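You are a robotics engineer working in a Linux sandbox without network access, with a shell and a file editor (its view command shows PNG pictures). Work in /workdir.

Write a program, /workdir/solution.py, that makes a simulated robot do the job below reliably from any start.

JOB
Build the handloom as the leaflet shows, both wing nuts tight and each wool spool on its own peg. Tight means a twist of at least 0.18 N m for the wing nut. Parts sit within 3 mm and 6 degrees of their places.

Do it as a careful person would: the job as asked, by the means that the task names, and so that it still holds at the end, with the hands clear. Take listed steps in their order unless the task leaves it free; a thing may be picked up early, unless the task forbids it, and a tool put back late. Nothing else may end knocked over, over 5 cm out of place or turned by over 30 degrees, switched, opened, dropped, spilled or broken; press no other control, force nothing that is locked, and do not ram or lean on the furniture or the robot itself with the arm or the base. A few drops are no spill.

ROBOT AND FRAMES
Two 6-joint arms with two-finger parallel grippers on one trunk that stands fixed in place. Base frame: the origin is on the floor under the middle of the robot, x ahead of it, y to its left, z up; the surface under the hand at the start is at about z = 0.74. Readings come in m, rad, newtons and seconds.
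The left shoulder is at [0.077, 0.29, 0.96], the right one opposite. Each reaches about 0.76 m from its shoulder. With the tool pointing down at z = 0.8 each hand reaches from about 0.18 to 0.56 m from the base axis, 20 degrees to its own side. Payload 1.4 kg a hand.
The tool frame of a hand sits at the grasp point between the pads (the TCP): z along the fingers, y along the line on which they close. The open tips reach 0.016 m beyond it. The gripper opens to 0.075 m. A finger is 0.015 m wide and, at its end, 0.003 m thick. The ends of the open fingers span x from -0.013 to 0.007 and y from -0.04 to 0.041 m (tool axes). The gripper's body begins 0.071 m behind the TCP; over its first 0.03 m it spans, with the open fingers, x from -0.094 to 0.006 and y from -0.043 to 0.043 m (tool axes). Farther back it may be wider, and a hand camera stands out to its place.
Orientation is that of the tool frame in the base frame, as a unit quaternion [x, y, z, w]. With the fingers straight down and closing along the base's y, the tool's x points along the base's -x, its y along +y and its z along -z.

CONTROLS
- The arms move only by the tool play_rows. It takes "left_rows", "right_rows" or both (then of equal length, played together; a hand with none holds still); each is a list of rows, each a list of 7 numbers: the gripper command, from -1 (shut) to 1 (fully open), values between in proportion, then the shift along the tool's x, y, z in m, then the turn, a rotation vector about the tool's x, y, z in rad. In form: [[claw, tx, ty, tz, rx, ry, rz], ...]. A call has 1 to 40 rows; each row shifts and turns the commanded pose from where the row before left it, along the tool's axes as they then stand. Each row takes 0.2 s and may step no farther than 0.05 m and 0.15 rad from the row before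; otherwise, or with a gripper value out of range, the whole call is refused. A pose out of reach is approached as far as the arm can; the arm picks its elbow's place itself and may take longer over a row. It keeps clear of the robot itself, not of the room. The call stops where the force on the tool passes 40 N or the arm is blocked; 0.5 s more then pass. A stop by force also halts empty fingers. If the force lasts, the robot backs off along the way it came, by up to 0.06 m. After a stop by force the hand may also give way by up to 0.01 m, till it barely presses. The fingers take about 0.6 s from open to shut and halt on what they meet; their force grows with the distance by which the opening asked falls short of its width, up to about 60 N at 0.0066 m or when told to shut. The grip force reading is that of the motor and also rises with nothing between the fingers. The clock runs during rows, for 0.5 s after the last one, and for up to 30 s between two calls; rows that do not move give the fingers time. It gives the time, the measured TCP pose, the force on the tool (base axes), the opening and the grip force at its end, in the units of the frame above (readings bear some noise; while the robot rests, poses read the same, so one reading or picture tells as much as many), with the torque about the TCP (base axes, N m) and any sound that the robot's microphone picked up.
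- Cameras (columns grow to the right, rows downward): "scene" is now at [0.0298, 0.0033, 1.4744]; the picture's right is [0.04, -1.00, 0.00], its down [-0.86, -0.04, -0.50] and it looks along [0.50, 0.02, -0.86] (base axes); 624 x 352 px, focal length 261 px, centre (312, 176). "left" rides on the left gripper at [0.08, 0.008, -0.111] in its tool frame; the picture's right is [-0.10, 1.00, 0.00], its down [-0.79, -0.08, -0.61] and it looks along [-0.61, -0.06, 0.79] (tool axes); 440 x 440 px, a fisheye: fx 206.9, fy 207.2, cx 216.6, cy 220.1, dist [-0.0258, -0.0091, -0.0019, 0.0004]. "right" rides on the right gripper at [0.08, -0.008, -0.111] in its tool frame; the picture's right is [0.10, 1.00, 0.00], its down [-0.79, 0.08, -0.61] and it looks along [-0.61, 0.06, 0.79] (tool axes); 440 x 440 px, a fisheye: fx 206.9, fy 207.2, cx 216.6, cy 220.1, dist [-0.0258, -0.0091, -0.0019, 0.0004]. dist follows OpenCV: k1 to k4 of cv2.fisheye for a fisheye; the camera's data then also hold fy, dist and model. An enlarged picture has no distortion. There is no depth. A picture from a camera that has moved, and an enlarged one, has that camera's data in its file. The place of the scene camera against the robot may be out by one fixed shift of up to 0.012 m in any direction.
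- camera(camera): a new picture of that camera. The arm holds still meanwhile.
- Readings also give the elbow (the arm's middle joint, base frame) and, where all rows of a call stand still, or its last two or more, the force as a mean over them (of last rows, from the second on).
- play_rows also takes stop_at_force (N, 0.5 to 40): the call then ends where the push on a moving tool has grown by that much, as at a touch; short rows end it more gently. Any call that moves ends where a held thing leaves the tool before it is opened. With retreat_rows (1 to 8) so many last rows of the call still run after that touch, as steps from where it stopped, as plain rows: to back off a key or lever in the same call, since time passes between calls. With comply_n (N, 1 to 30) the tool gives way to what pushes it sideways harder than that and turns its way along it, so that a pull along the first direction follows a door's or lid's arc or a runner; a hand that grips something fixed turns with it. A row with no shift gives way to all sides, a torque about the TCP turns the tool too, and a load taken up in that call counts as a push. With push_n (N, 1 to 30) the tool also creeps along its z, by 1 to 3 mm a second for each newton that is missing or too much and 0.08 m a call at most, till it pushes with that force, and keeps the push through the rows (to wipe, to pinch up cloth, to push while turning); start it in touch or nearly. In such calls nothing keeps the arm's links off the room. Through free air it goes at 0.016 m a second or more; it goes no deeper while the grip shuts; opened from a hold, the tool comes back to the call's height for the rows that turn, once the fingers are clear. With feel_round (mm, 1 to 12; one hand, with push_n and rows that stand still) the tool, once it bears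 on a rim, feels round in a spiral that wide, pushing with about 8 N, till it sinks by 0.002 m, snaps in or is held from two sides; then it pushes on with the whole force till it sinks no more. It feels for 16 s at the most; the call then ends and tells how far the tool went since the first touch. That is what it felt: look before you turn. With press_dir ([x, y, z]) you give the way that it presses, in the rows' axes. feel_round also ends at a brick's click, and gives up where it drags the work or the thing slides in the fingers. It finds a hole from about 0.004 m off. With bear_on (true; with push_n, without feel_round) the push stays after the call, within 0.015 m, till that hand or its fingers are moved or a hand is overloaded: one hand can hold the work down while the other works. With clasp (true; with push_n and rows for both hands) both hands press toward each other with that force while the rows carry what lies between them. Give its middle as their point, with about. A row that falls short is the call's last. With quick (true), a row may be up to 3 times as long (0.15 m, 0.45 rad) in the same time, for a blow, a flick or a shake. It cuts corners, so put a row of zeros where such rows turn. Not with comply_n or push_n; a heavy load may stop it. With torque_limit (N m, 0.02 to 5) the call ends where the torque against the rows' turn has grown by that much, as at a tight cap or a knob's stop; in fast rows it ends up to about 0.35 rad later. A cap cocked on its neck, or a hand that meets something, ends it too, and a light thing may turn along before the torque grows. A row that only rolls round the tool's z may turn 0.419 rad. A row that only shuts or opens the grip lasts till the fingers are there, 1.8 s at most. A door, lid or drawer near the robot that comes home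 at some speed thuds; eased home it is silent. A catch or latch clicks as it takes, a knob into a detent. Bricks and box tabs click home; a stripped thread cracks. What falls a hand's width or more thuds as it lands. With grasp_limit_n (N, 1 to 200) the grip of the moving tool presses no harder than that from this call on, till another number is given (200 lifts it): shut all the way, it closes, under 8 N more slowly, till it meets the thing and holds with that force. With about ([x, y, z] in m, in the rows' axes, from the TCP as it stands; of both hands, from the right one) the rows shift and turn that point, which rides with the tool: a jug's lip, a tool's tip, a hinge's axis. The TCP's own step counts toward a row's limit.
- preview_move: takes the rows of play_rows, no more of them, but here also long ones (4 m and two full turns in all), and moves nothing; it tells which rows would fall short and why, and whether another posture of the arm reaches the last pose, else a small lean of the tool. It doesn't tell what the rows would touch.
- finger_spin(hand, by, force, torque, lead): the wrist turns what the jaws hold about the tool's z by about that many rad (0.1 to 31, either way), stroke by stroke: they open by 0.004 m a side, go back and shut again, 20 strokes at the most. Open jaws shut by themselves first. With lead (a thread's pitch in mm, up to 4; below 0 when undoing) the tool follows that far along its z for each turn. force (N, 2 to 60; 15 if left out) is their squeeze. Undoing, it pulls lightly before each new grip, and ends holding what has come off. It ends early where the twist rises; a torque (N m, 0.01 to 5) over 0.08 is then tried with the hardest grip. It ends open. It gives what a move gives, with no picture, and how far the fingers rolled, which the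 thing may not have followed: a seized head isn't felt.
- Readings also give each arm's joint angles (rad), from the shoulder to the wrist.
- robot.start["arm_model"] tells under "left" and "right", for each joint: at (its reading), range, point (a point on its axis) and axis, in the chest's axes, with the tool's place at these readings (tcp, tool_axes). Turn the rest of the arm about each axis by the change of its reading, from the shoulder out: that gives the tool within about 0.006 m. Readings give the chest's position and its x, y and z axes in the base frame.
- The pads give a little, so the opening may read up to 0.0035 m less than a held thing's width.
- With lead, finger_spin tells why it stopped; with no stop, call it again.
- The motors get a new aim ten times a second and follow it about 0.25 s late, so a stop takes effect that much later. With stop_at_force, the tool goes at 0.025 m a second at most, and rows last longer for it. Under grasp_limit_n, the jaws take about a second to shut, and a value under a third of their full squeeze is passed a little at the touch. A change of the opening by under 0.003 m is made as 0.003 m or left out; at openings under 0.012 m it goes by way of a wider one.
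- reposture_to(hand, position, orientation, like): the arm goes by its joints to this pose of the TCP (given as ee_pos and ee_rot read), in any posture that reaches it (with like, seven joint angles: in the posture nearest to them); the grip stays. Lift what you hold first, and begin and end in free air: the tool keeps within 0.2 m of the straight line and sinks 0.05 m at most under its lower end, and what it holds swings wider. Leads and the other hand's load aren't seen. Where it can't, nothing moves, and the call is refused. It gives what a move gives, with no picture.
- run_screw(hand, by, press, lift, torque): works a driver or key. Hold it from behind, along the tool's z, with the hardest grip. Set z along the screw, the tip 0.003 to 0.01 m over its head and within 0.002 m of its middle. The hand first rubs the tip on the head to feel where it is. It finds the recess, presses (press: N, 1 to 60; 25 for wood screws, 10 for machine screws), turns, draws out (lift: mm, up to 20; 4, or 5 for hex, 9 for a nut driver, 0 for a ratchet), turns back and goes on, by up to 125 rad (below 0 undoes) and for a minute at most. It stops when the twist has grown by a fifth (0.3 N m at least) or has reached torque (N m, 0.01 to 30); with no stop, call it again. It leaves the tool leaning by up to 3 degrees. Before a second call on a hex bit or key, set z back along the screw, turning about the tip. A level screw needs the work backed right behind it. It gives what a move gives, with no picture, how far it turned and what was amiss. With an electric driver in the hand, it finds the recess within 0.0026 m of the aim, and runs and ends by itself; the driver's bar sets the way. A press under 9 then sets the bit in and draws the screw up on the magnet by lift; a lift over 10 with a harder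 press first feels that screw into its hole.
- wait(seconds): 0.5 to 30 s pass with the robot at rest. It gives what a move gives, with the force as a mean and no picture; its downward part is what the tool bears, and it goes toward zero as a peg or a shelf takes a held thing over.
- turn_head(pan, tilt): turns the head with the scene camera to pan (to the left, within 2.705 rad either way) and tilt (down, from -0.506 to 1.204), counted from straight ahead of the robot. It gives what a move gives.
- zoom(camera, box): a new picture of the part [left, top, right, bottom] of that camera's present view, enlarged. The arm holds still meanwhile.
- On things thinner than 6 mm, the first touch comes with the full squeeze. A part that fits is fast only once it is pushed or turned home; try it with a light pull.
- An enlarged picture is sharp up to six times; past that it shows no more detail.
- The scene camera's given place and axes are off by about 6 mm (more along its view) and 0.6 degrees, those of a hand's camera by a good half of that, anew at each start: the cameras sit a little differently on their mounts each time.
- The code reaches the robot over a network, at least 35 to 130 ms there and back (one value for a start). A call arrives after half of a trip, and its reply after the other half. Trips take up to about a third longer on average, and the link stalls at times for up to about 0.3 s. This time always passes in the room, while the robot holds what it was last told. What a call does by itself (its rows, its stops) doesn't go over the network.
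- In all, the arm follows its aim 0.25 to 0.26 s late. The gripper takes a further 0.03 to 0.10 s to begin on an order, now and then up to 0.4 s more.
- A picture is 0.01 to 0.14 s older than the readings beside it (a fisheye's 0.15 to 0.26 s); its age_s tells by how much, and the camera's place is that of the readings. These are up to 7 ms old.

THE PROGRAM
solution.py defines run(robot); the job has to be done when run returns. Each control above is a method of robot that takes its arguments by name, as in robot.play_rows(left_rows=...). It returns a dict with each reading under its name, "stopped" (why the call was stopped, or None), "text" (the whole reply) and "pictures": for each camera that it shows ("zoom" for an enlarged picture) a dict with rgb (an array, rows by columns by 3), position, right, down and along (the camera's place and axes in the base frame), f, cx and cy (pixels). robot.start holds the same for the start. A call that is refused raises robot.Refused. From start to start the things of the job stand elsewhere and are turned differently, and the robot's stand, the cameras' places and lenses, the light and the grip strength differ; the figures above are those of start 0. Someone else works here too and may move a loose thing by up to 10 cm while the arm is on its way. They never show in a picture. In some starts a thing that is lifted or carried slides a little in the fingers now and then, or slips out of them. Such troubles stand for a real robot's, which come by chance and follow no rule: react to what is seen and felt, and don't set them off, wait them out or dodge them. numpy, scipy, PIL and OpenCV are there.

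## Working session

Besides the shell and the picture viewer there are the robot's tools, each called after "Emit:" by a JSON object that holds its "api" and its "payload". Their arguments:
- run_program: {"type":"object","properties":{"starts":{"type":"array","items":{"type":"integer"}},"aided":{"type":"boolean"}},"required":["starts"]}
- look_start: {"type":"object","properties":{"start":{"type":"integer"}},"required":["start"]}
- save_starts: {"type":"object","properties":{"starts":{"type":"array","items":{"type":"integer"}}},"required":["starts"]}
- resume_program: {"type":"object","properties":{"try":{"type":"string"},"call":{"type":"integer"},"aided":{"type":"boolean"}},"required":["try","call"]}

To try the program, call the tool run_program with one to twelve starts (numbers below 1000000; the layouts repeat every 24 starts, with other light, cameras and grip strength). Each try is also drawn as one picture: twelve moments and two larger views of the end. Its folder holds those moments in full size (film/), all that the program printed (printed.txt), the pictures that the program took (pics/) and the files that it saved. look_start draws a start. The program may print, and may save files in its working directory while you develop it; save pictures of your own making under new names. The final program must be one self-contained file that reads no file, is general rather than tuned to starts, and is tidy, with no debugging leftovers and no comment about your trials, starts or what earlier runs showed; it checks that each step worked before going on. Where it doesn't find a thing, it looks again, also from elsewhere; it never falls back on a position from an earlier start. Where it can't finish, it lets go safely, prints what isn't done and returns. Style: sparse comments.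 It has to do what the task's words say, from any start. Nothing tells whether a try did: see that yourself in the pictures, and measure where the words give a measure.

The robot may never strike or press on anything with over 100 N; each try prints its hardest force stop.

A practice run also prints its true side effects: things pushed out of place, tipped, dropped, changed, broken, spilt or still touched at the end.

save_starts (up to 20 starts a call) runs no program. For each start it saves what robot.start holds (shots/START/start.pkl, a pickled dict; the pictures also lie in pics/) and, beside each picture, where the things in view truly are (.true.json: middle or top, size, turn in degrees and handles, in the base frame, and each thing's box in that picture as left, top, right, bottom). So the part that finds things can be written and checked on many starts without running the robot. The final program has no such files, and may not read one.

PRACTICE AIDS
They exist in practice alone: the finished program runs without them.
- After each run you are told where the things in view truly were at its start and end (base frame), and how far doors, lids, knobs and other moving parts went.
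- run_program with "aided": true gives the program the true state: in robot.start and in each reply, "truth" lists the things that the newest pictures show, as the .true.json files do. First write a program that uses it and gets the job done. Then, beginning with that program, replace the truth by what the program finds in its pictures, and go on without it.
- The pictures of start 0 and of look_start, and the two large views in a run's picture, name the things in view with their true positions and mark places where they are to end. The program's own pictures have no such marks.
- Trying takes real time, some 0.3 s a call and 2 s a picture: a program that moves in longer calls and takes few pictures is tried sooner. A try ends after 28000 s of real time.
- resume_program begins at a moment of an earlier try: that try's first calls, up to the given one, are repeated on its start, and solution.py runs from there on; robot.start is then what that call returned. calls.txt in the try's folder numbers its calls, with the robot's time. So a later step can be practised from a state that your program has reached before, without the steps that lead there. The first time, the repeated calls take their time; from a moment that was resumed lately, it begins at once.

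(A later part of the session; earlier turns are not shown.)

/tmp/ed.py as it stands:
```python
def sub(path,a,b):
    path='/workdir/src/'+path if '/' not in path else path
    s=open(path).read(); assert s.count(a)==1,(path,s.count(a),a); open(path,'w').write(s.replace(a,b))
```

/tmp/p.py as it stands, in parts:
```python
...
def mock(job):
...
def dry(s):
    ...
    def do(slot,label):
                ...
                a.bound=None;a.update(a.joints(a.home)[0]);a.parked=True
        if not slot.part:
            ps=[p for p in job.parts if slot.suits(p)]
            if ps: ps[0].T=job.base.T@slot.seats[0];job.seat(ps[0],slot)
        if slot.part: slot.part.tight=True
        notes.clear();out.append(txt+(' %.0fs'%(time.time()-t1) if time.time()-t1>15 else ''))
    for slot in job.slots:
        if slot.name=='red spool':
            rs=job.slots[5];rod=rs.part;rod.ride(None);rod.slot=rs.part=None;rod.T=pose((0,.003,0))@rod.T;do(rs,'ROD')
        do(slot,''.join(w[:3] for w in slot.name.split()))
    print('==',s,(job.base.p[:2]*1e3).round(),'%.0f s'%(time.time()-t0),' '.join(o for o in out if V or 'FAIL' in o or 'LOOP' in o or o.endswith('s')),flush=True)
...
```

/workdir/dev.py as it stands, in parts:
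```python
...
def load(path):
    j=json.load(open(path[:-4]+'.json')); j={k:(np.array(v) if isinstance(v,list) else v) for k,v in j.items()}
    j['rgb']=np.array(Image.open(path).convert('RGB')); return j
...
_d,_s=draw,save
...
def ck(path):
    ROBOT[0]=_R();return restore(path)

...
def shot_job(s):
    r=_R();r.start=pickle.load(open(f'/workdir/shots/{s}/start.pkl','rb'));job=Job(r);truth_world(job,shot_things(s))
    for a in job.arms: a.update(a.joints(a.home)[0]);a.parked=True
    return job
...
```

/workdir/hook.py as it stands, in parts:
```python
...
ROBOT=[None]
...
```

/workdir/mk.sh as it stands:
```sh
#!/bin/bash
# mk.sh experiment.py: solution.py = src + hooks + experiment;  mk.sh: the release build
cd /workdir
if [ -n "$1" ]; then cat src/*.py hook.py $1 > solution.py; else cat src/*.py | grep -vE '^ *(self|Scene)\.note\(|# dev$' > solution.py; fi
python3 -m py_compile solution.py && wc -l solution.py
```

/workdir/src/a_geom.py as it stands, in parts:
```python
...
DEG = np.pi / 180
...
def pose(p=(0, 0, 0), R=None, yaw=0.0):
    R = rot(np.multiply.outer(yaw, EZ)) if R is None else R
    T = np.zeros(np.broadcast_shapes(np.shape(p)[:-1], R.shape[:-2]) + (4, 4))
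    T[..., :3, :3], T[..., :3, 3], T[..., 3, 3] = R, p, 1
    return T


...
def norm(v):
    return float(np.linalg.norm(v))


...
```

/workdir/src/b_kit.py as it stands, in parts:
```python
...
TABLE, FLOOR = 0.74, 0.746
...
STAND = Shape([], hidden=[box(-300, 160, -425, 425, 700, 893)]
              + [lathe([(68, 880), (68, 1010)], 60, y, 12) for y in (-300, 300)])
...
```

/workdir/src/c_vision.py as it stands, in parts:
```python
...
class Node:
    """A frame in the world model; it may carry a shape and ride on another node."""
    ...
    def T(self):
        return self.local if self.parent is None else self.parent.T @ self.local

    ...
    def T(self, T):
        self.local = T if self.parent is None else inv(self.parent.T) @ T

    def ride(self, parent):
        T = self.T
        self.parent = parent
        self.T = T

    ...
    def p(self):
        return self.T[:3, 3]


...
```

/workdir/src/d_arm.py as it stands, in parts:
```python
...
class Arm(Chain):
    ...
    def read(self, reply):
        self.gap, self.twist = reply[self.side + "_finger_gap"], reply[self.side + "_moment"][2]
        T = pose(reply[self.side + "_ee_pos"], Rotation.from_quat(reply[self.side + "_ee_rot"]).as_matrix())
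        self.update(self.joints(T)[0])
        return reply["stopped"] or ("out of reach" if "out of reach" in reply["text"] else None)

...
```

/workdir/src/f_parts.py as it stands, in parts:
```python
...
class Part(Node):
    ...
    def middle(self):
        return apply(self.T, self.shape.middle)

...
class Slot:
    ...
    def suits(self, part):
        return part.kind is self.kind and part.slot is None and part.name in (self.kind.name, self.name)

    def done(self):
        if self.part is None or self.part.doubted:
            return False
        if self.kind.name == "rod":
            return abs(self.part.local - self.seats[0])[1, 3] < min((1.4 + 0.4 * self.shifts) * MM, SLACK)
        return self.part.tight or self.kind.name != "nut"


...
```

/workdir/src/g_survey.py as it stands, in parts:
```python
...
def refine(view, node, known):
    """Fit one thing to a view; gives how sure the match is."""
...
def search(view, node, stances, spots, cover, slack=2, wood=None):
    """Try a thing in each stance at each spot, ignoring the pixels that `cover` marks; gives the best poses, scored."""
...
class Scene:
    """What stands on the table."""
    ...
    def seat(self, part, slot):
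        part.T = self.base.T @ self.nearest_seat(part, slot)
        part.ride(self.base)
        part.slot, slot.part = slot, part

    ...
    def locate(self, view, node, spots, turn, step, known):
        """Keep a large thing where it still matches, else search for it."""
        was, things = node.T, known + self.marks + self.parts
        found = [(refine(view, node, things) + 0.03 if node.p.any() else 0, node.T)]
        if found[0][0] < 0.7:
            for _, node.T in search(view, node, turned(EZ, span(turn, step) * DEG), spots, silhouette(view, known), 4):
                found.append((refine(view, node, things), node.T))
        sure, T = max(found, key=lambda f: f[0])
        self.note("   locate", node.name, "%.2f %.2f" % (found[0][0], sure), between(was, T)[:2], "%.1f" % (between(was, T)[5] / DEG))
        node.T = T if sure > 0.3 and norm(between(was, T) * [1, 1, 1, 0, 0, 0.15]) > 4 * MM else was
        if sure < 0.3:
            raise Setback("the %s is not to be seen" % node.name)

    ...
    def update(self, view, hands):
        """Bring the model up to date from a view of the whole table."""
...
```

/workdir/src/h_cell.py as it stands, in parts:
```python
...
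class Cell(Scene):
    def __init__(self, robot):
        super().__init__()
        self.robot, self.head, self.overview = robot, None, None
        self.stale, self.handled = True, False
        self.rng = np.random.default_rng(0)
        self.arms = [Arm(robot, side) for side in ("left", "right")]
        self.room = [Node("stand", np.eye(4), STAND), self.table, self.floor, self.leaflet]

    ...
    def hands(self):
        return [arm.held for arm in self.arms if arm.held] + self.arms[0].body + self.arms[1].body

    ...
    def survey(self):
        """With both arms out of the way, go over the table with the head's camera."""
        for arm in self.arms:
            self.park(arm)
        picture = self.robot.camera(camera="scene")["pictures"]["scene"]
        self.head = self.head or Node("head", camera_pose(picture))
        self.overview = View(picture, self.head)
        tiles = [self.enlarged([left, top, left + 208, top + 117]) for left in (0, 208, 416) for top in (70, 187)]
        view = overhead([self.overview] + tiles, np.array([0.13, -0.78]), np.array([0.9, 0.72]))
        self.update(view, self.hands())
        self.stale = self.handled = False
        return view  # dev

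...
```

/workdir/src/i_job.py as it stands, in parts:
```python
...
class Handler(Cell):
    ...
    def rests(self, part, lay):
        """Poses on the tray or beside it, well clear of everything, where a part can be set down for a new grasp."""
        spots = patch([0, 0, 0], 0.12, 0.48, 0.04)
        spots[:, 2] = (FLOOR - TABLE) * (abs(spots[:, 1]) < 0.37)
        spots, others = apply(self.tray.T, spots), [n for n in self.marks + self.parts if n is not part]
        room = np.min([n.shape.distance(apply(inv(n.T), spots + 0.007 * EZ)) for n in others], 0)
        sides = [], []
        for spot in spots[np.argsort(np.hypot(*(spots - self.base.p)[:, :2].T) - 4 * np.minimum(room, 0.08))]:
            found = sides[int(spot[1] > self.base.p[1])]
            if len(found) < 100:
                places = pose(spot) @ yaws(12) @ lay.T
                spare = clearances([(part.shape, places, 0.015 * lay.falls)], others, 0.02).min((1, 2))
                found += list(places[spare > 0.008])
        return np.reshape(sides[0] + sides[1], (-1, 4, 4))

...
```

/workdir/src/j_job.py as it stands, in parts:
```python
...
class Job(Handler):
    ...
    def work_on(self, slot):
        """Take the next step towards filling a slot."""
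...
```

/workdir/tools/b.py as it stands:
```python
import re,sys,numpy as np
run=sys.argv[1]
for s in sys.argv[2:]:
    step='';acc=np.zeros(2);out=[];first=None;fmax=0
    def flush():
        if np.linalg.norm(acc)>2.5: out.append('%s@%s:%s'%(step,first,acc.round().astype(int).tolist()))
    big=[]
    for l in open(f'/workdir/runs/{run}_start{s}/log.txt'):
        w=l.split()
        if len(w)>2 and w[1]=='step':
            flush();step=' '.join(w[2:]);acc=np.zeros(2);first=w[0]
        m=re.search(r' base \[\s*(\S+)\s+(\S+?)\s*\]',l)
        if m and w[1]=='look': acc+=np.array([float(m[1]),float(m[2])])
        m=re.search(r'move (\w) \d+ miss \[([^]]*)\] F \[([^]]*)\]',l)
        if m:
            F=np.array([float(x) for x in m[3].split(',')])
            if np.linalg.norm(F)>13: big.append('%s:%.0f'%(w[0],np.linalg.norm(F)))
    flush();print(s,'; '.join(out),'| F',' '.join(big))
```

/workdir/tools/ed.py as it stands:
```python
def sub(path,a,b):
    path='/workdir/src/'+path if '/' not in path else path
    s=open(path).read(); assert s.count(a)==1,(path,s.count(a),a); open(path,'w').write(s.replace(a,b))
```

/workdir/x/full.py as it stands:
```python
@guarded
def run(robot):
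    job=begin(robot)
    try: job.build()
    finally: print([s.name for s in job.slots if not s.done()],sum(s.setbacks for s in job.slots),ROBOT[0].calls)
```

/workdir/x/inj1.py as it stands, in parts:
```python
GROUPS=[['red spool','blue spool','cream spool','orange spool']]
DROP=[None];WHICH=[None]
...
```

```bash
cd /workdir; cat > /tmp/lb.py <<'EOF'
import glob,re,numpy as np
rows=[]
for f in sorted(glob.glob('runs/03[4-8]_start*/log.txt')):
    for l in open(f):
        m=re.search(r'^(\d+)\s+locate base (\S+) (\S+) \[(.*?)\] (\S+)',l)
        if m and float(m.group(2))>0:
            d=np.array(m.group(4).split(),float);rows.append((f[5:16],int(m.group(1)),float(m.group(2)),float(m.group(3)),d,float(m.group(5))))
print(len(rows),np.percentile([r[3] for r in rows],[0,1,5,25,50]))
for r in rows:
    if np.hypot(np.linalg.norm(r[4]),r[5]*2.6)>4 or r[3]<0.4: print(r)
EOF
python3 /tmp/lb.py | cut -c1-120 | head -50
```

```text
2212 [0.34 0.59 0.67 0.82 0.89]
('035_start11', 500, 0.69, 0.9, array([ 4.81, -0.1 ]), -0.2)
('035_start11', 841, 0.45, 0.89, array([-5.54,  6.87]), -5.3)
('035_start15', 36, 0.52, 0.82, array([ 6.77, -0.07]), 0.2)
('035_start15', 154, 0.55, 0.75, array([3.91, 0.47]), 0.5)
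('035_start15', 169, 0.55, 0.76, array([ 3.89, -0.37]), 0.4)
('035_start15', 194, 0.61, 0.61, array([ 2.61, -0.9 ]), 1.2)
('035_start15', 209, 0.66, 0.7, array([ 4.02, -0.17]), 0.4)
('035_start15', 224, 0.58, 0.73, array([ 4.57, -0.74]), 0.4)
('035_start15', 356, 0.53, 0.75, array([3.84, 0.53]), 0.5)
('035_start15', 386, 0.81, 0.81, array([2.16, 0.22]), 1.5)
('035_start15', 413, 0.72, 0.72, array([3.93, 0.67]), 0.5)
('035_start15', 748, 0.56, 0.62, array([3.9 , 0.54]), 0.4)
('035_start15', 781, 0.5, 0.61, array([ 5.13, -0.61]), 0.7)
('035_start17', 253, 0.63, 0.63, array([-6.32,  0.89]), 0.3)
('035_start17', 1112, 0.71, 0.71, array([-3.62,  1.73]), 0.6)
('035_start19', 179, 0.65, 0.91, array([6.53, 0.12]), 0.4)
('035_start19', 444, 0.61, 0.93, array([4.23, 0.08]), 0.3)
('035_start19', 502, 0.62, 0.93, array([4.28, 0.72]), 0.3)
('035_start19', 1192, 0.63, 0.74, array([4.13, 0.34]), 0.4)
('035_start22', 33, 0.49, 0.55, array([5.2 , 2.29]), -0.2)
('035_start22', 229, 0.62, 0.64, array([4.25, 0.07]), -0.5)
('035_start22', 299, 0.61, 0.66, array([ 3.94, -0.1 ]), -0.4)
('035_start6/', 435, 0.66, 0.66, array([2.29, 3.16]), -0.6)
('036_start12', 22, 0.54, 0.54, array([-4.44,  2.74]), 0.3)
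('036_start12', 25, 0.58, 0.58, array([-3.12,  2.35]), -0.5)
('036_start12', 36, 0.6, 0.6, array([-3.57,  3.  ]), -0.3)
('036_start18', 33, 0.57, 0.86, array([ 8.14, -0.05]), -0.1)
('036_start4/', 19, 0.59, 0.6, array([-3.3,  4.9]), 0.1)
('036_start4/', 22, 0.54, 0.62, array([0.36, 4.45]), -0.6)
('036_start4/', 25, 0.55, 0.61, array([0.68, 4.5 ]), -0.7)
('036_start4/', 39, 0.54, 0.54, array([1.  , 4.95]), 0.0)
('037_start27', 920, 0.63, 0.75, array([-4.93,  1.91]), 0.1)
('037_start27', 925, 0.61, 0.61, array([0.24, 2.78]), 1.9)
('037_start27', 929, 0.68, 0.7, array([ 3.44, -2.58]), -2.6)
('037_start28', 459, 0.64, 0.68, array([-2.15, -2.24]), -2.5)
('037_start28', 464, 0.67, 0.68, array([4.03, 2.27]), 1.9)
('037_start28', 469, 0.52, 0.52, array([4.13, 1.01]), 1.9)
('037_start31', 366, 0.64, 0.93, array([ 3.99, -0.71]), 0.0)
('037_start32', 331, 0.96, 0.96, array([4.13, 0.39]), -0.6)
('037_start35', 305, 0.94, 0.94, array([ 3.82, -0.63]), 0.5)
('037_start35', 430, 0.95, 0.95, array([ 3.55, -1.04]), 0.7)
('037_start35', 470, 0.64, 0.67, array([-12.52,   4.95]), 1.2)
('037_start35', 474, 0.61, 0.68, array([-25.76,  -5.06]), -0.4)
('037_start35', 479, 0.32, 0.34, array([ 37.95, -37.13]), 30.3)
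('037_start35', 483, 0.36, 0.4, array([ 30.96, -14.24]), -17.1)
('037_start35', 494, 0.35, 0.89, array([-28.2 ,  50.87]), -13.8)
('037_start36', 175, 0.66, 0.91, array([4.32, 0.53]), -0.2)
('037_start36', 190, 0.7, 0.91, array([4.63, 0.2 ]), -0.4)
('037_start36', 210, 0.69, 0.92, array([4.47, 0.05]), -0.2)
```

```bash
cd /workdir; ./L 037 35 455 505 170 | grep -v "move\|check\|steer" | head -50; cat runs/037_start35/printed.txt
```

```text
455 locate base 0.97 0.97 [2.82 -0.55] 0.5
455 ends 0.55 0.0
455 loom 0.95 
455 look r agree 0.93 tool [0.3 0.2 -2.3 -0.1 -0.1 -0.1] base [-0.06 0.2] held 344/0.98 d[0 0.1 -0.1 0 -0.1 0] est-true [-3.9 -10.3 0.1] tilt 0.7/9 ['nut 0.45']
455 deliver 0.0 0
460 locate base 0.75 0.75 [0.29 -1.53] -0.7
460 ends 0.74 0.0
460 loom 0.85 
460 look r agree 0.89 tool [2.6 0.5 2.3 -0.2 -0.4 -0.1] base [0.11 -0.28] held 244/0.98 d[-0.1 0 0.7 0 0.4 0] est-true [-0.9 -8.3 1.] tilt 45.2/54 ['bracket 0.41']
465 locate base 0.76 0.76 [3.11 -0.37] 0.5
465 ends 0.74 0.0
465 loom 0.88 
465 look r agree 0.90 tool [0.8 -1.4 0.1 -0.1 0 -0.2] base [-0.1 0.14] held 243/0.96 d[0 0 -0.3 0 -0.1 0] est-true [-1.3 -8. 0.7] tilt 44.7/54
470 locate base 0.64 0.67 [-12.52 4.95] 1.2
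470 ends 0.93 -0.5
470 loom 0.38 again
474 locate base 0.61 0.68 [-25.76 -5.06] -0.4
474 ends 0.91 -0.5
474 loom 0.34 
474 look r agree 0.59 tool [-0.4 -0.6 -0.2 -0.2 0.1 0.1] base [-26.64 -4.87] held 202/1.00 d[0.4 0 0.6 0 -0.3 0] est-true [-0.9 -8.7 0.2] tilt 44.6/54 ['post 0.29', 'lowe
474 look r agree 0.59 tool [-0.5 -0.4 -0.1 -0.1 0.1 0.1] base [-39.16 0.08] held 202/1.00 d[0.4 0 0.6 0 -0.3 0] est-true [-0.9 -8.7 0.2] tilt 44.6/54 ['post 0.29', 'lower
479 locate base 0.32 0.34 [37.95 -37.13] 30.3
479 ends 1.22 0.0
479 loom 0.34 again
483 locate base 0.36 0.40 [30.96 -14.24] -17.1
483 ends 1.22 0.0
483 loom 0.34 
483 look r agree 0.63 tool [0 -0.7 -0.3 0 0.1 -0.1] base [30.96 -14.24] held 244/0.96 d[0 -0.1 0.1 0 0.3 0.1] est-true [-0.4 -8.3 0.2] tilt 44.9/54 ['post 0.26', 'post 0.
483 look r agree 0.63 tool [-0.1 0 -0.2 0.2 0.1 -0.1] base [68.91 -51.37] held 244/0.96 d[0 -0.1 0.1 0 0.3 0.1] est-true [-0.4 -8.3 0.2] tilt 44.9/54 ['post 0.26', 'post 
483 SETBACK heddle rod the base is not where it was
494 locate tray 0.92 0.92 [0.46 -0.27] 0.3
494 locate base 0.35 0.89 [-28.2 50.87] -13.8
494 deliver 0.0 0
500 locate base 0.79 0.79 [0.73 0.41] 0.1
500 ends 0.85 0.0
500 loom 0.87 
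500 look r agree 0.92 tool [0.6 0.6 0.4 0 0 0] base [-1.23 0.26] held 244/0.98 d[0 0.1 -0.4 0 0 0] est-true [-0.4 -9.4 0.4] tilt 44.9/54
505 locate base 0.78 0.78 [1.86 0.02] 0.2
505 ends 0.93 0.0
505 loom 0.91 
505 look r agree 0.94 tool [-0.1 -0.4 0 -0.1 0 0] base [-0.02 0.09] held 245/1.00 d[0 0 -0.2 0 -0.4 0] est-true [-0.7 -9.3 0.6] tilt 44.7/54
[] 4 1561
```

```bash
cd /workdir; for n in leaflet tray; do grep -h "locate $n" runs/03[4-8]_start*/log.txt | awk '{print $5}' | sort -n | head -8 | tr '\n' ' '; echo; done; cat > /tmp/e3.py <<'EOF'
exec(open('/tmp/ed.py').read())
sub('g_survey.py','''        found = [(refine(view, node, things) + 0.03 if node.p.any() else 0, node.T)]
        if found[0][0] < 0.7:''','''        found = [(refine(view, node, things) + 0.1 if node.p.any() else 0, node.T)]
        if found[0][0] < 0.77:''')
EOF
python3 /tmp/e3.py; cat runs/042_start58/film/*.json 2>/dev/null | head -5; ls runs/042_start58/film | head -20
```

```text
0.67 0.68 0.70 0.70 0.70 0.73 0.74 0.74 
0.42 0.42 0.43 0.44 0.44 0.45 0.46 0.47 
00_0s.png
01_121s.png
02_247s.png
03_601s.png
04_938s.png
05_1411s.png
06_1932s.png
07_2437s.png
08_2619s.png
09_2838s.png
10_2850s.png
11_2864s.png
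```

```bash
cd /workdir; cat > /tmp/p6.py <<'EOF'
# a spool lying on the strip between tray and stand
exec(open('/tmp/p.py').read().split("def dry")[0])
rng=np.random.default_rng(int(sys.argv[1]))
for it in range(int(sys.argv[2])):
    s=10
    job=shot_job(s);notes=[];job.note=lambda *a:notes.append(a);mock(job)
    for slot in job.slots:
        ps=[p for p in job.parts if slot.suits(p)]
        if slot.name=='blue spool': break
        ps[0].T=job.base.T@slot.seats[0];job.seat(ps[0],slot)
    part=ps[0]
    xy=np.array([0.197,0.226])+rng.normal(0,.003,2)*(it>0);yaw=(27+rng.normal(0,6)*(it>0))*DEG
    part.T=pose(np.r_[xy,TABLE],yaw=yaw)@part.kind.stances[1].T
    t1=time.time();txt='%s at %s axis %s tray %s: '%(s,((part.middle())*1e3).round(),part.T[:3,2],job.tray.p)
    try:
        for k in range(4):
            if slot.part: break
            job.work_on(slot);job.work_on(slot)
    except Setback as e: notes.append(('FAIL',str(e)))
    print(txt,' '.join((n[2][0]+n[3]+str(n[7])) if n[0]=='plan' else 'down:'+n[2].replace('cost ','') if n[0]=='set down' else str(n) if n[0]=='FAIL' else '' for n in notes).replace('  ',' '),'ok' if slot.part else 'NOT','%.0fs'%(time.time()-t1),flush=True)
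EOF
./py /tmp/p6.py 0 8
```

```text
10 at [197. 226. 759.] axis [ 0.45 -0.89  0.  ] tray [0.41 0.01 0.74]:  l10.5[0.94 0.  0.34] down:tip 90 0.0 0.2 r0.2[ 0.87 0.  -0.5 ]  ok 31s
10 at [197. 224. 759.] axis [ 0.49 -0.87  0.  ] tray [0.41 0.01 0.74]:  l11.4[0.97 0.  0.26] down:tip 90 1.4 0.2 r0.2[ 0.87 0.  -0.5 ]  ok 24s
10 at [201. 229. 759.] axis [ 0.39 -0.92  0.  ] tray [0.41 0.01 0.74]:  l13.8[1.  0.  0.09] down:tip 90 0.0 5.2 l5.2[ 0.77 0.  -0.64]  ok 18s
10 at [193. 224. 759.] axis [ 0.46 -0.89  0.  ] tray [0.41 0.01 0.74]:  l12.1[ 1. 0. -0.] down:tip 90 0.0 5.2 l5.2[ 0.77 0.  -0.64]  ok 21s
10 at [190. 225. 759.] axis [ 0.33 -0.94  0.  ] tray [0.41 0.01 0.74]:  l9.8[0.94 0.  0.34] down:tip 90 0.0 0.2 r0.2[ 0.87 0.  -0.5 ]  ok 25s
10 at [195. 224. 759.] axis [ 0.42 -0.91  0.  ] tray [0.41 0.01 0.74]:  l10.7[0.97 0.  0.26] down:tip 90 1.4 0.2 r0.2[ 0.87 0.  -0.5 ]  ok 25s
10 at [198. 229. 759.] axis [ 0.44 -0.9   0.  ] tray [0.41 0.01 0.74]:  l10.3[0.94 0.  0.34] down:tip 90 0.0 0.2 r0.2[ 0.87 0.  -0.5 ]  ok 22s
10 at [201. 224. 759.] axis [ 0.49 -0.87  0.  ] tray [0.41 0.01 0.74]:  l14.1[1.  0.  0.09] down:tip 90 0.0 5.2 l5.2[ 0.77 0.  -0.64]  ok 20s
```

```bash
cd /workdir; cat > /tmp/e4.py <<'EOF'
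exec(open('/tmp/ed.py').read())
sub('h_cell.py','''        self.room = [Node("stand", np.eye(4), STAND), self.table, self.floor, self.leaflet]''','''        self.stand = Node("stand", np.eye(4), STAND)
        self.room = [self.stand, self.table, self.floor, self.leaflet]''')
sub('h_cell.py','''        self.update(view, self.hands())''','''        self.update(view, self.hands() + [self.stand])''')
sub('/tmp/p.py','''                if slot.part: break
                job.work_on(slot) if any(map(slot.suits,job.parts)) else''','''                if slot.part and (k or label!='ROD'): break
                job.work_on(slot) if slot.part or any(map(slot.suits,job.parts)) else''')
sub('/tmp/p.py','''rod.ride(None);rod.slot=rs.part=None;rod.T=pose((0,.003,0))@rod.T;do(rs,'ROD')''','''rod.doubted=False;rod.T=pose((0,.003,0))@rod.T;assert not rs.done();do(rs,'ROD');print(rs.shifts,rod.local[:3,3]*1e3)''')
EOF
python3 /tmp/e4.py; (./py /tmp/p.py 1 19 6 > /tmp/o1.txt 2>&1 &) ; ./py /tmp/p.py 3 11 10 > /tmp/o2.txt 2>&1; sleep 20; cat /tmp/o1.txt /tmp/o2.txt | cut -c1-300; cat /tmp/b.py
```

```text
1 [  4.3  -1.3 124.4]
== 1 [430. -89.] 36 s 
1 [  4.3  -1.3 124.4]
== 19 [430. -39.] 34 s 
1 [  4.3  -1.3 124.4]
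== 6 [ 380. -140.] 35 s 
1 [  4.3  -1.3 124.4]
== 3 [444.  46.] 31 s 
1 [  4.3  -1.3 124.4]
== 11 [430. -89.] 24 s 
1 [  4.3  -1.3 124.4]
== 10 [330.  11.] 35 s 
from dev import *
def upgrade(job):
    job.ghosts=[];job.surveys=3;job.table=job.room[1]
    for s,n in zip(job.slots,leaflet_steps()): s.slack,s.seats=n.slack,n.seats
    for p in job.parts: p.idle_twists={"left": [0.08], "right": [0.08]}
    for a in job.arms: a.width=a.source=None
    return job
def sview(f,job):
    rgb,fo,c,T,tr=pickle.load(open(f,'rb'));v=object.__new__(View);v.rgb=rgb.astype(np.float32);v.f,v.c,v.dist,v.maps=fo,c,None,{};v.size=np.array(rgb.shape[1::-1]);v.eye=Node('e',T,parent=job.head);return v,tr
if __name__=='__main__':
  for d,n,name in [('038_start47',147,'lower beam'),('036_start13',144,'top beam'),('036_start3',163,'top beam'),('036_start7',144,'lower beam'),('037_start35',560,'top beam'),('037_start44',414,'top beam')][:1]:
    d='/workdir/runs/'+d;f=[f for f in sorted(glob.glob(d+'/o/*_s.pkl')) if int(f[-10:-6])>n][0];m=int(f[-10:-6])
    job=upgrade(ck(d+f'/ck{m}.pkl'));v,tr=sview(f,job);ROBOT[0].truth=tr
    for p in list(job.parts):
        if p.name==name: job.lose(p)
    notes=[];Scene.note=lambda s,*a:notes.append(a)
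    t0=time.time();old=list(job.parts);job.update(v,job.hands());out=[]
    ok=[(p,min((t for t in tr if kind_of(t['name'])==p.kind.name),key=lambda t:norm(p.middle()-t['centre']),default=None)) for p in job.parts]
    OFF[:2]=np.median([p.middle()-t['centre'] for p,t in ok if t and p in old],0)[:2]
    for p in job.parts:
        if p not in old: out.append('%s %.2f/%d %s'%(p.name,p.match,p.points,truth_of(p)[9:]))
    print(d[-11:],'%.0fs'%(time.time()-t0),'; '.join(out).replace('  ',' '),[a[1:3] for a in notes if 'find' in a[0]],flush=True)
    Image.fromarray(draw2(v,job.marks+job.parts,job.marks+job.parts,scale=1)).save(f[:-4]+'.jpg',quality=88)
    job.robot=job.arms[0].robot=job.arms[1].robot=object.__new__(Proxy);ROBOT[0].calls=m;memo={};root=flat(job,memo);pickle.dump((root,memo,m),open(d+'/new.pkl','wb'))
```

```bash
cd /workdir; cat > /tmp/b2.py <<'EOF'
from dev import *
def sview(f,job):
    rgb,fo,c,T,tr=pickle.load(open(f,'rb'));v=object.__new__(View);v.rgb=rgb.astype(np.float32);v.f,v.c,v.dist,v.maps=fo,c,None,{};v.size=np.array(rgb.shape[1::-1]);v.eye=Node('e',T,parent=job.head);return v,tr
for d in ['038_start34','038_start42']:
    d='/workdir/runs/'+d;f=sorted(glob.glob(d+'/o/*_s.pkl'))[0]
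    old=ck(sorted(glob.glob(d+'/ck*.pkl'),key=lambda s:int(s.split('ck')[-1][:-4]))[0])
    job=Scene();job.head=old.head;v,tr=sview(f,job);ROBOT[0].truth=tr
    t0=time.time();job.update(v,[Node("stand", np.eye(4), STAND)]);print(len(job.parts),'%.0f s'%(time.time()-t0))
    job.update(v,[Node("stand", np.eye(4), STAND)])
EOF
./py /tmp/b2.py 2>&1 | cut -c1-100 | paste - - - | cut -c1-220; ./mk.sh x/full.py
```

```text
   locate tray 0.00 0.67 [416.51  24.19] 0.1	   locate base 0.00 0.81 [342.71  24.03] 0.0	   locate leaflet 0.00 0.78 [631.95  36.57] 0.7
   find post 0.78 [470.0, -180.0, 846.0, 0]	   find post 0.78 [544.0, -180.0, 846.0, 0]	   find lower beam 0.86 [546.0, 21.0, 765.0, 0]
   find top beam 0.81 [475.0, 20.0, 762.0, 0]	   ends 0.76 -2.0	   ends 0.78 0.0
   find rod 0.85 [423.0, -299.0, 761.0, 0]	   find spool 0.85 [283.0, 281.0, 771.0, 0]	   find spool 0.83 [411.0, 412.0, 765.0, 0]
   find spool 0.79 [553.0, 276.0, 771.0, 0]	   find spool 0.77 [309.0, 358.0, 771.0, 0]	   find bracket 0.86 [411.0, 313.0, 756.0, 0]
   find bracket 0.84 [484.0, 329.0, 756.0, 0]	   find nut 0.77 [311.0, -204.0, 755.0, 0]	   find nut 0.73 [223.0, -223.0, 749.0, 0]
13 9 s	   locate tray 0.87 0.87 [-0.01  0.08] 0.0	   locate base 0.96 0.96 [0.01 0.03] 0.0
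   check post 0.88 168 [0.06 0.04 0.  ]	   check post 0.88 178 [0.04 0.05 0.  ]	   check lower beam 0.99 243 [-0.03 -0.01  0.  ]
   check top beam 0.92 200 [-0.    0.01  0.  ]	   ends 0.78 0.0	   check rod 1.00 133 [-0.   -0.04  0.  ]
   check blue spool 0.95 76 [0.06 0.04 0.  ]	   check red spool 0.97 83 [-0.01 -0.1  -0.  ]	   check orange spool 0.96 86 [-0.07 -0.09  0.  ]
   check cream spool 0.95 78 [ 0.06 -0.   -0.  ]	   check bracket 0.96 114 [ 0.01 -0.05 -0.  ]	   check bracket 0.94 118 [-0.03 -0.08 -0.  ]
   check nut 0.92 39 [ 0.01  0.02 -0.  ]	   check nut 0.88 46 [-0.    0.03 -0.  ]	   locate tray 0.00 0.68 [ 416.4  -150.04] 0.8
   locate base 0.00 0.90 [ 341.02 -149.52] 0.6	   locate leaflet 0.00 0.97 [ 632.11 -148.42] 4.7	   find post 0.80 [535.0, -338.0, 846.0, 0]
   find post 0.78 [464.0, -339.0, 846.0, 0]	   find lower beam 0.87 [536.0, -138.0, 765.0, 0]	   find top beam 0.81 [466.0, -138.0, 762.0, 0]
   ends 0.76 0.5	   ends 0.77 0.0	   find rod 0.83 [414.0, -458.0, 761.0, 0]
   find spool 0.89 [354.0, 165.0, 771.0, 0]	   find spool 0.83 [629.0, 167.0, 765.0, 0]	   find spool 0.78 [562.0, 24.0, 771.0, 0]
   find spool 0.77 [288.0, 75.0, 771.0, 0]	   find bracket 0.84 [474.0, 52.0, 756.0, 0]	   find bracket 0.80 [502.0, 196.0, 756.0, 0]
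   find nut 0.78 [368.0, -602.0, 749.0, 0]	   find nut 0.78 [219.0, -94.0, 749.0, 0]	13 8 s
   locate tray 1.04 1.04 [-0.  0.] -0.0	   locate base 1.01 1.01 [-0.   -0.01] 0.0	   check post 0.91 192 [-0.01 -0.01 -0.  ]
   check post 0.89 177 [-0.02 -0.01 -0.  ]	   check lower beam 1.00 241 [ 0.01  0.   -0.  ]	   check top beam 0.93 199 [ 0.  0. -0.]
   ends 0.77 0.0	   check rod 0.98 137 [-0.    0.01  0.  ]	   check red spool 0.99 74 [-0.01  0.01  0.  ]
   check orange spool 0.96 84 [ 0.02  0.06 -0.  ]	   check blue spool 0.93 75 [ 0.02  0.01 -0.  ]	   check cream spool 0.84 72 [-0.03 -0.02  0.  ]
   check bracket 0.97 110 [ 0.    0.01 -0.  ]	   check bracket 0.91 111 [ 0.    0.02 -0.  ]	   check nut 0.96 51 [ 0.03  0.04 -0.  ]
   check nut 0.97 39 [-0.02 -0.02  0.  ]		
2296 solution.py
```

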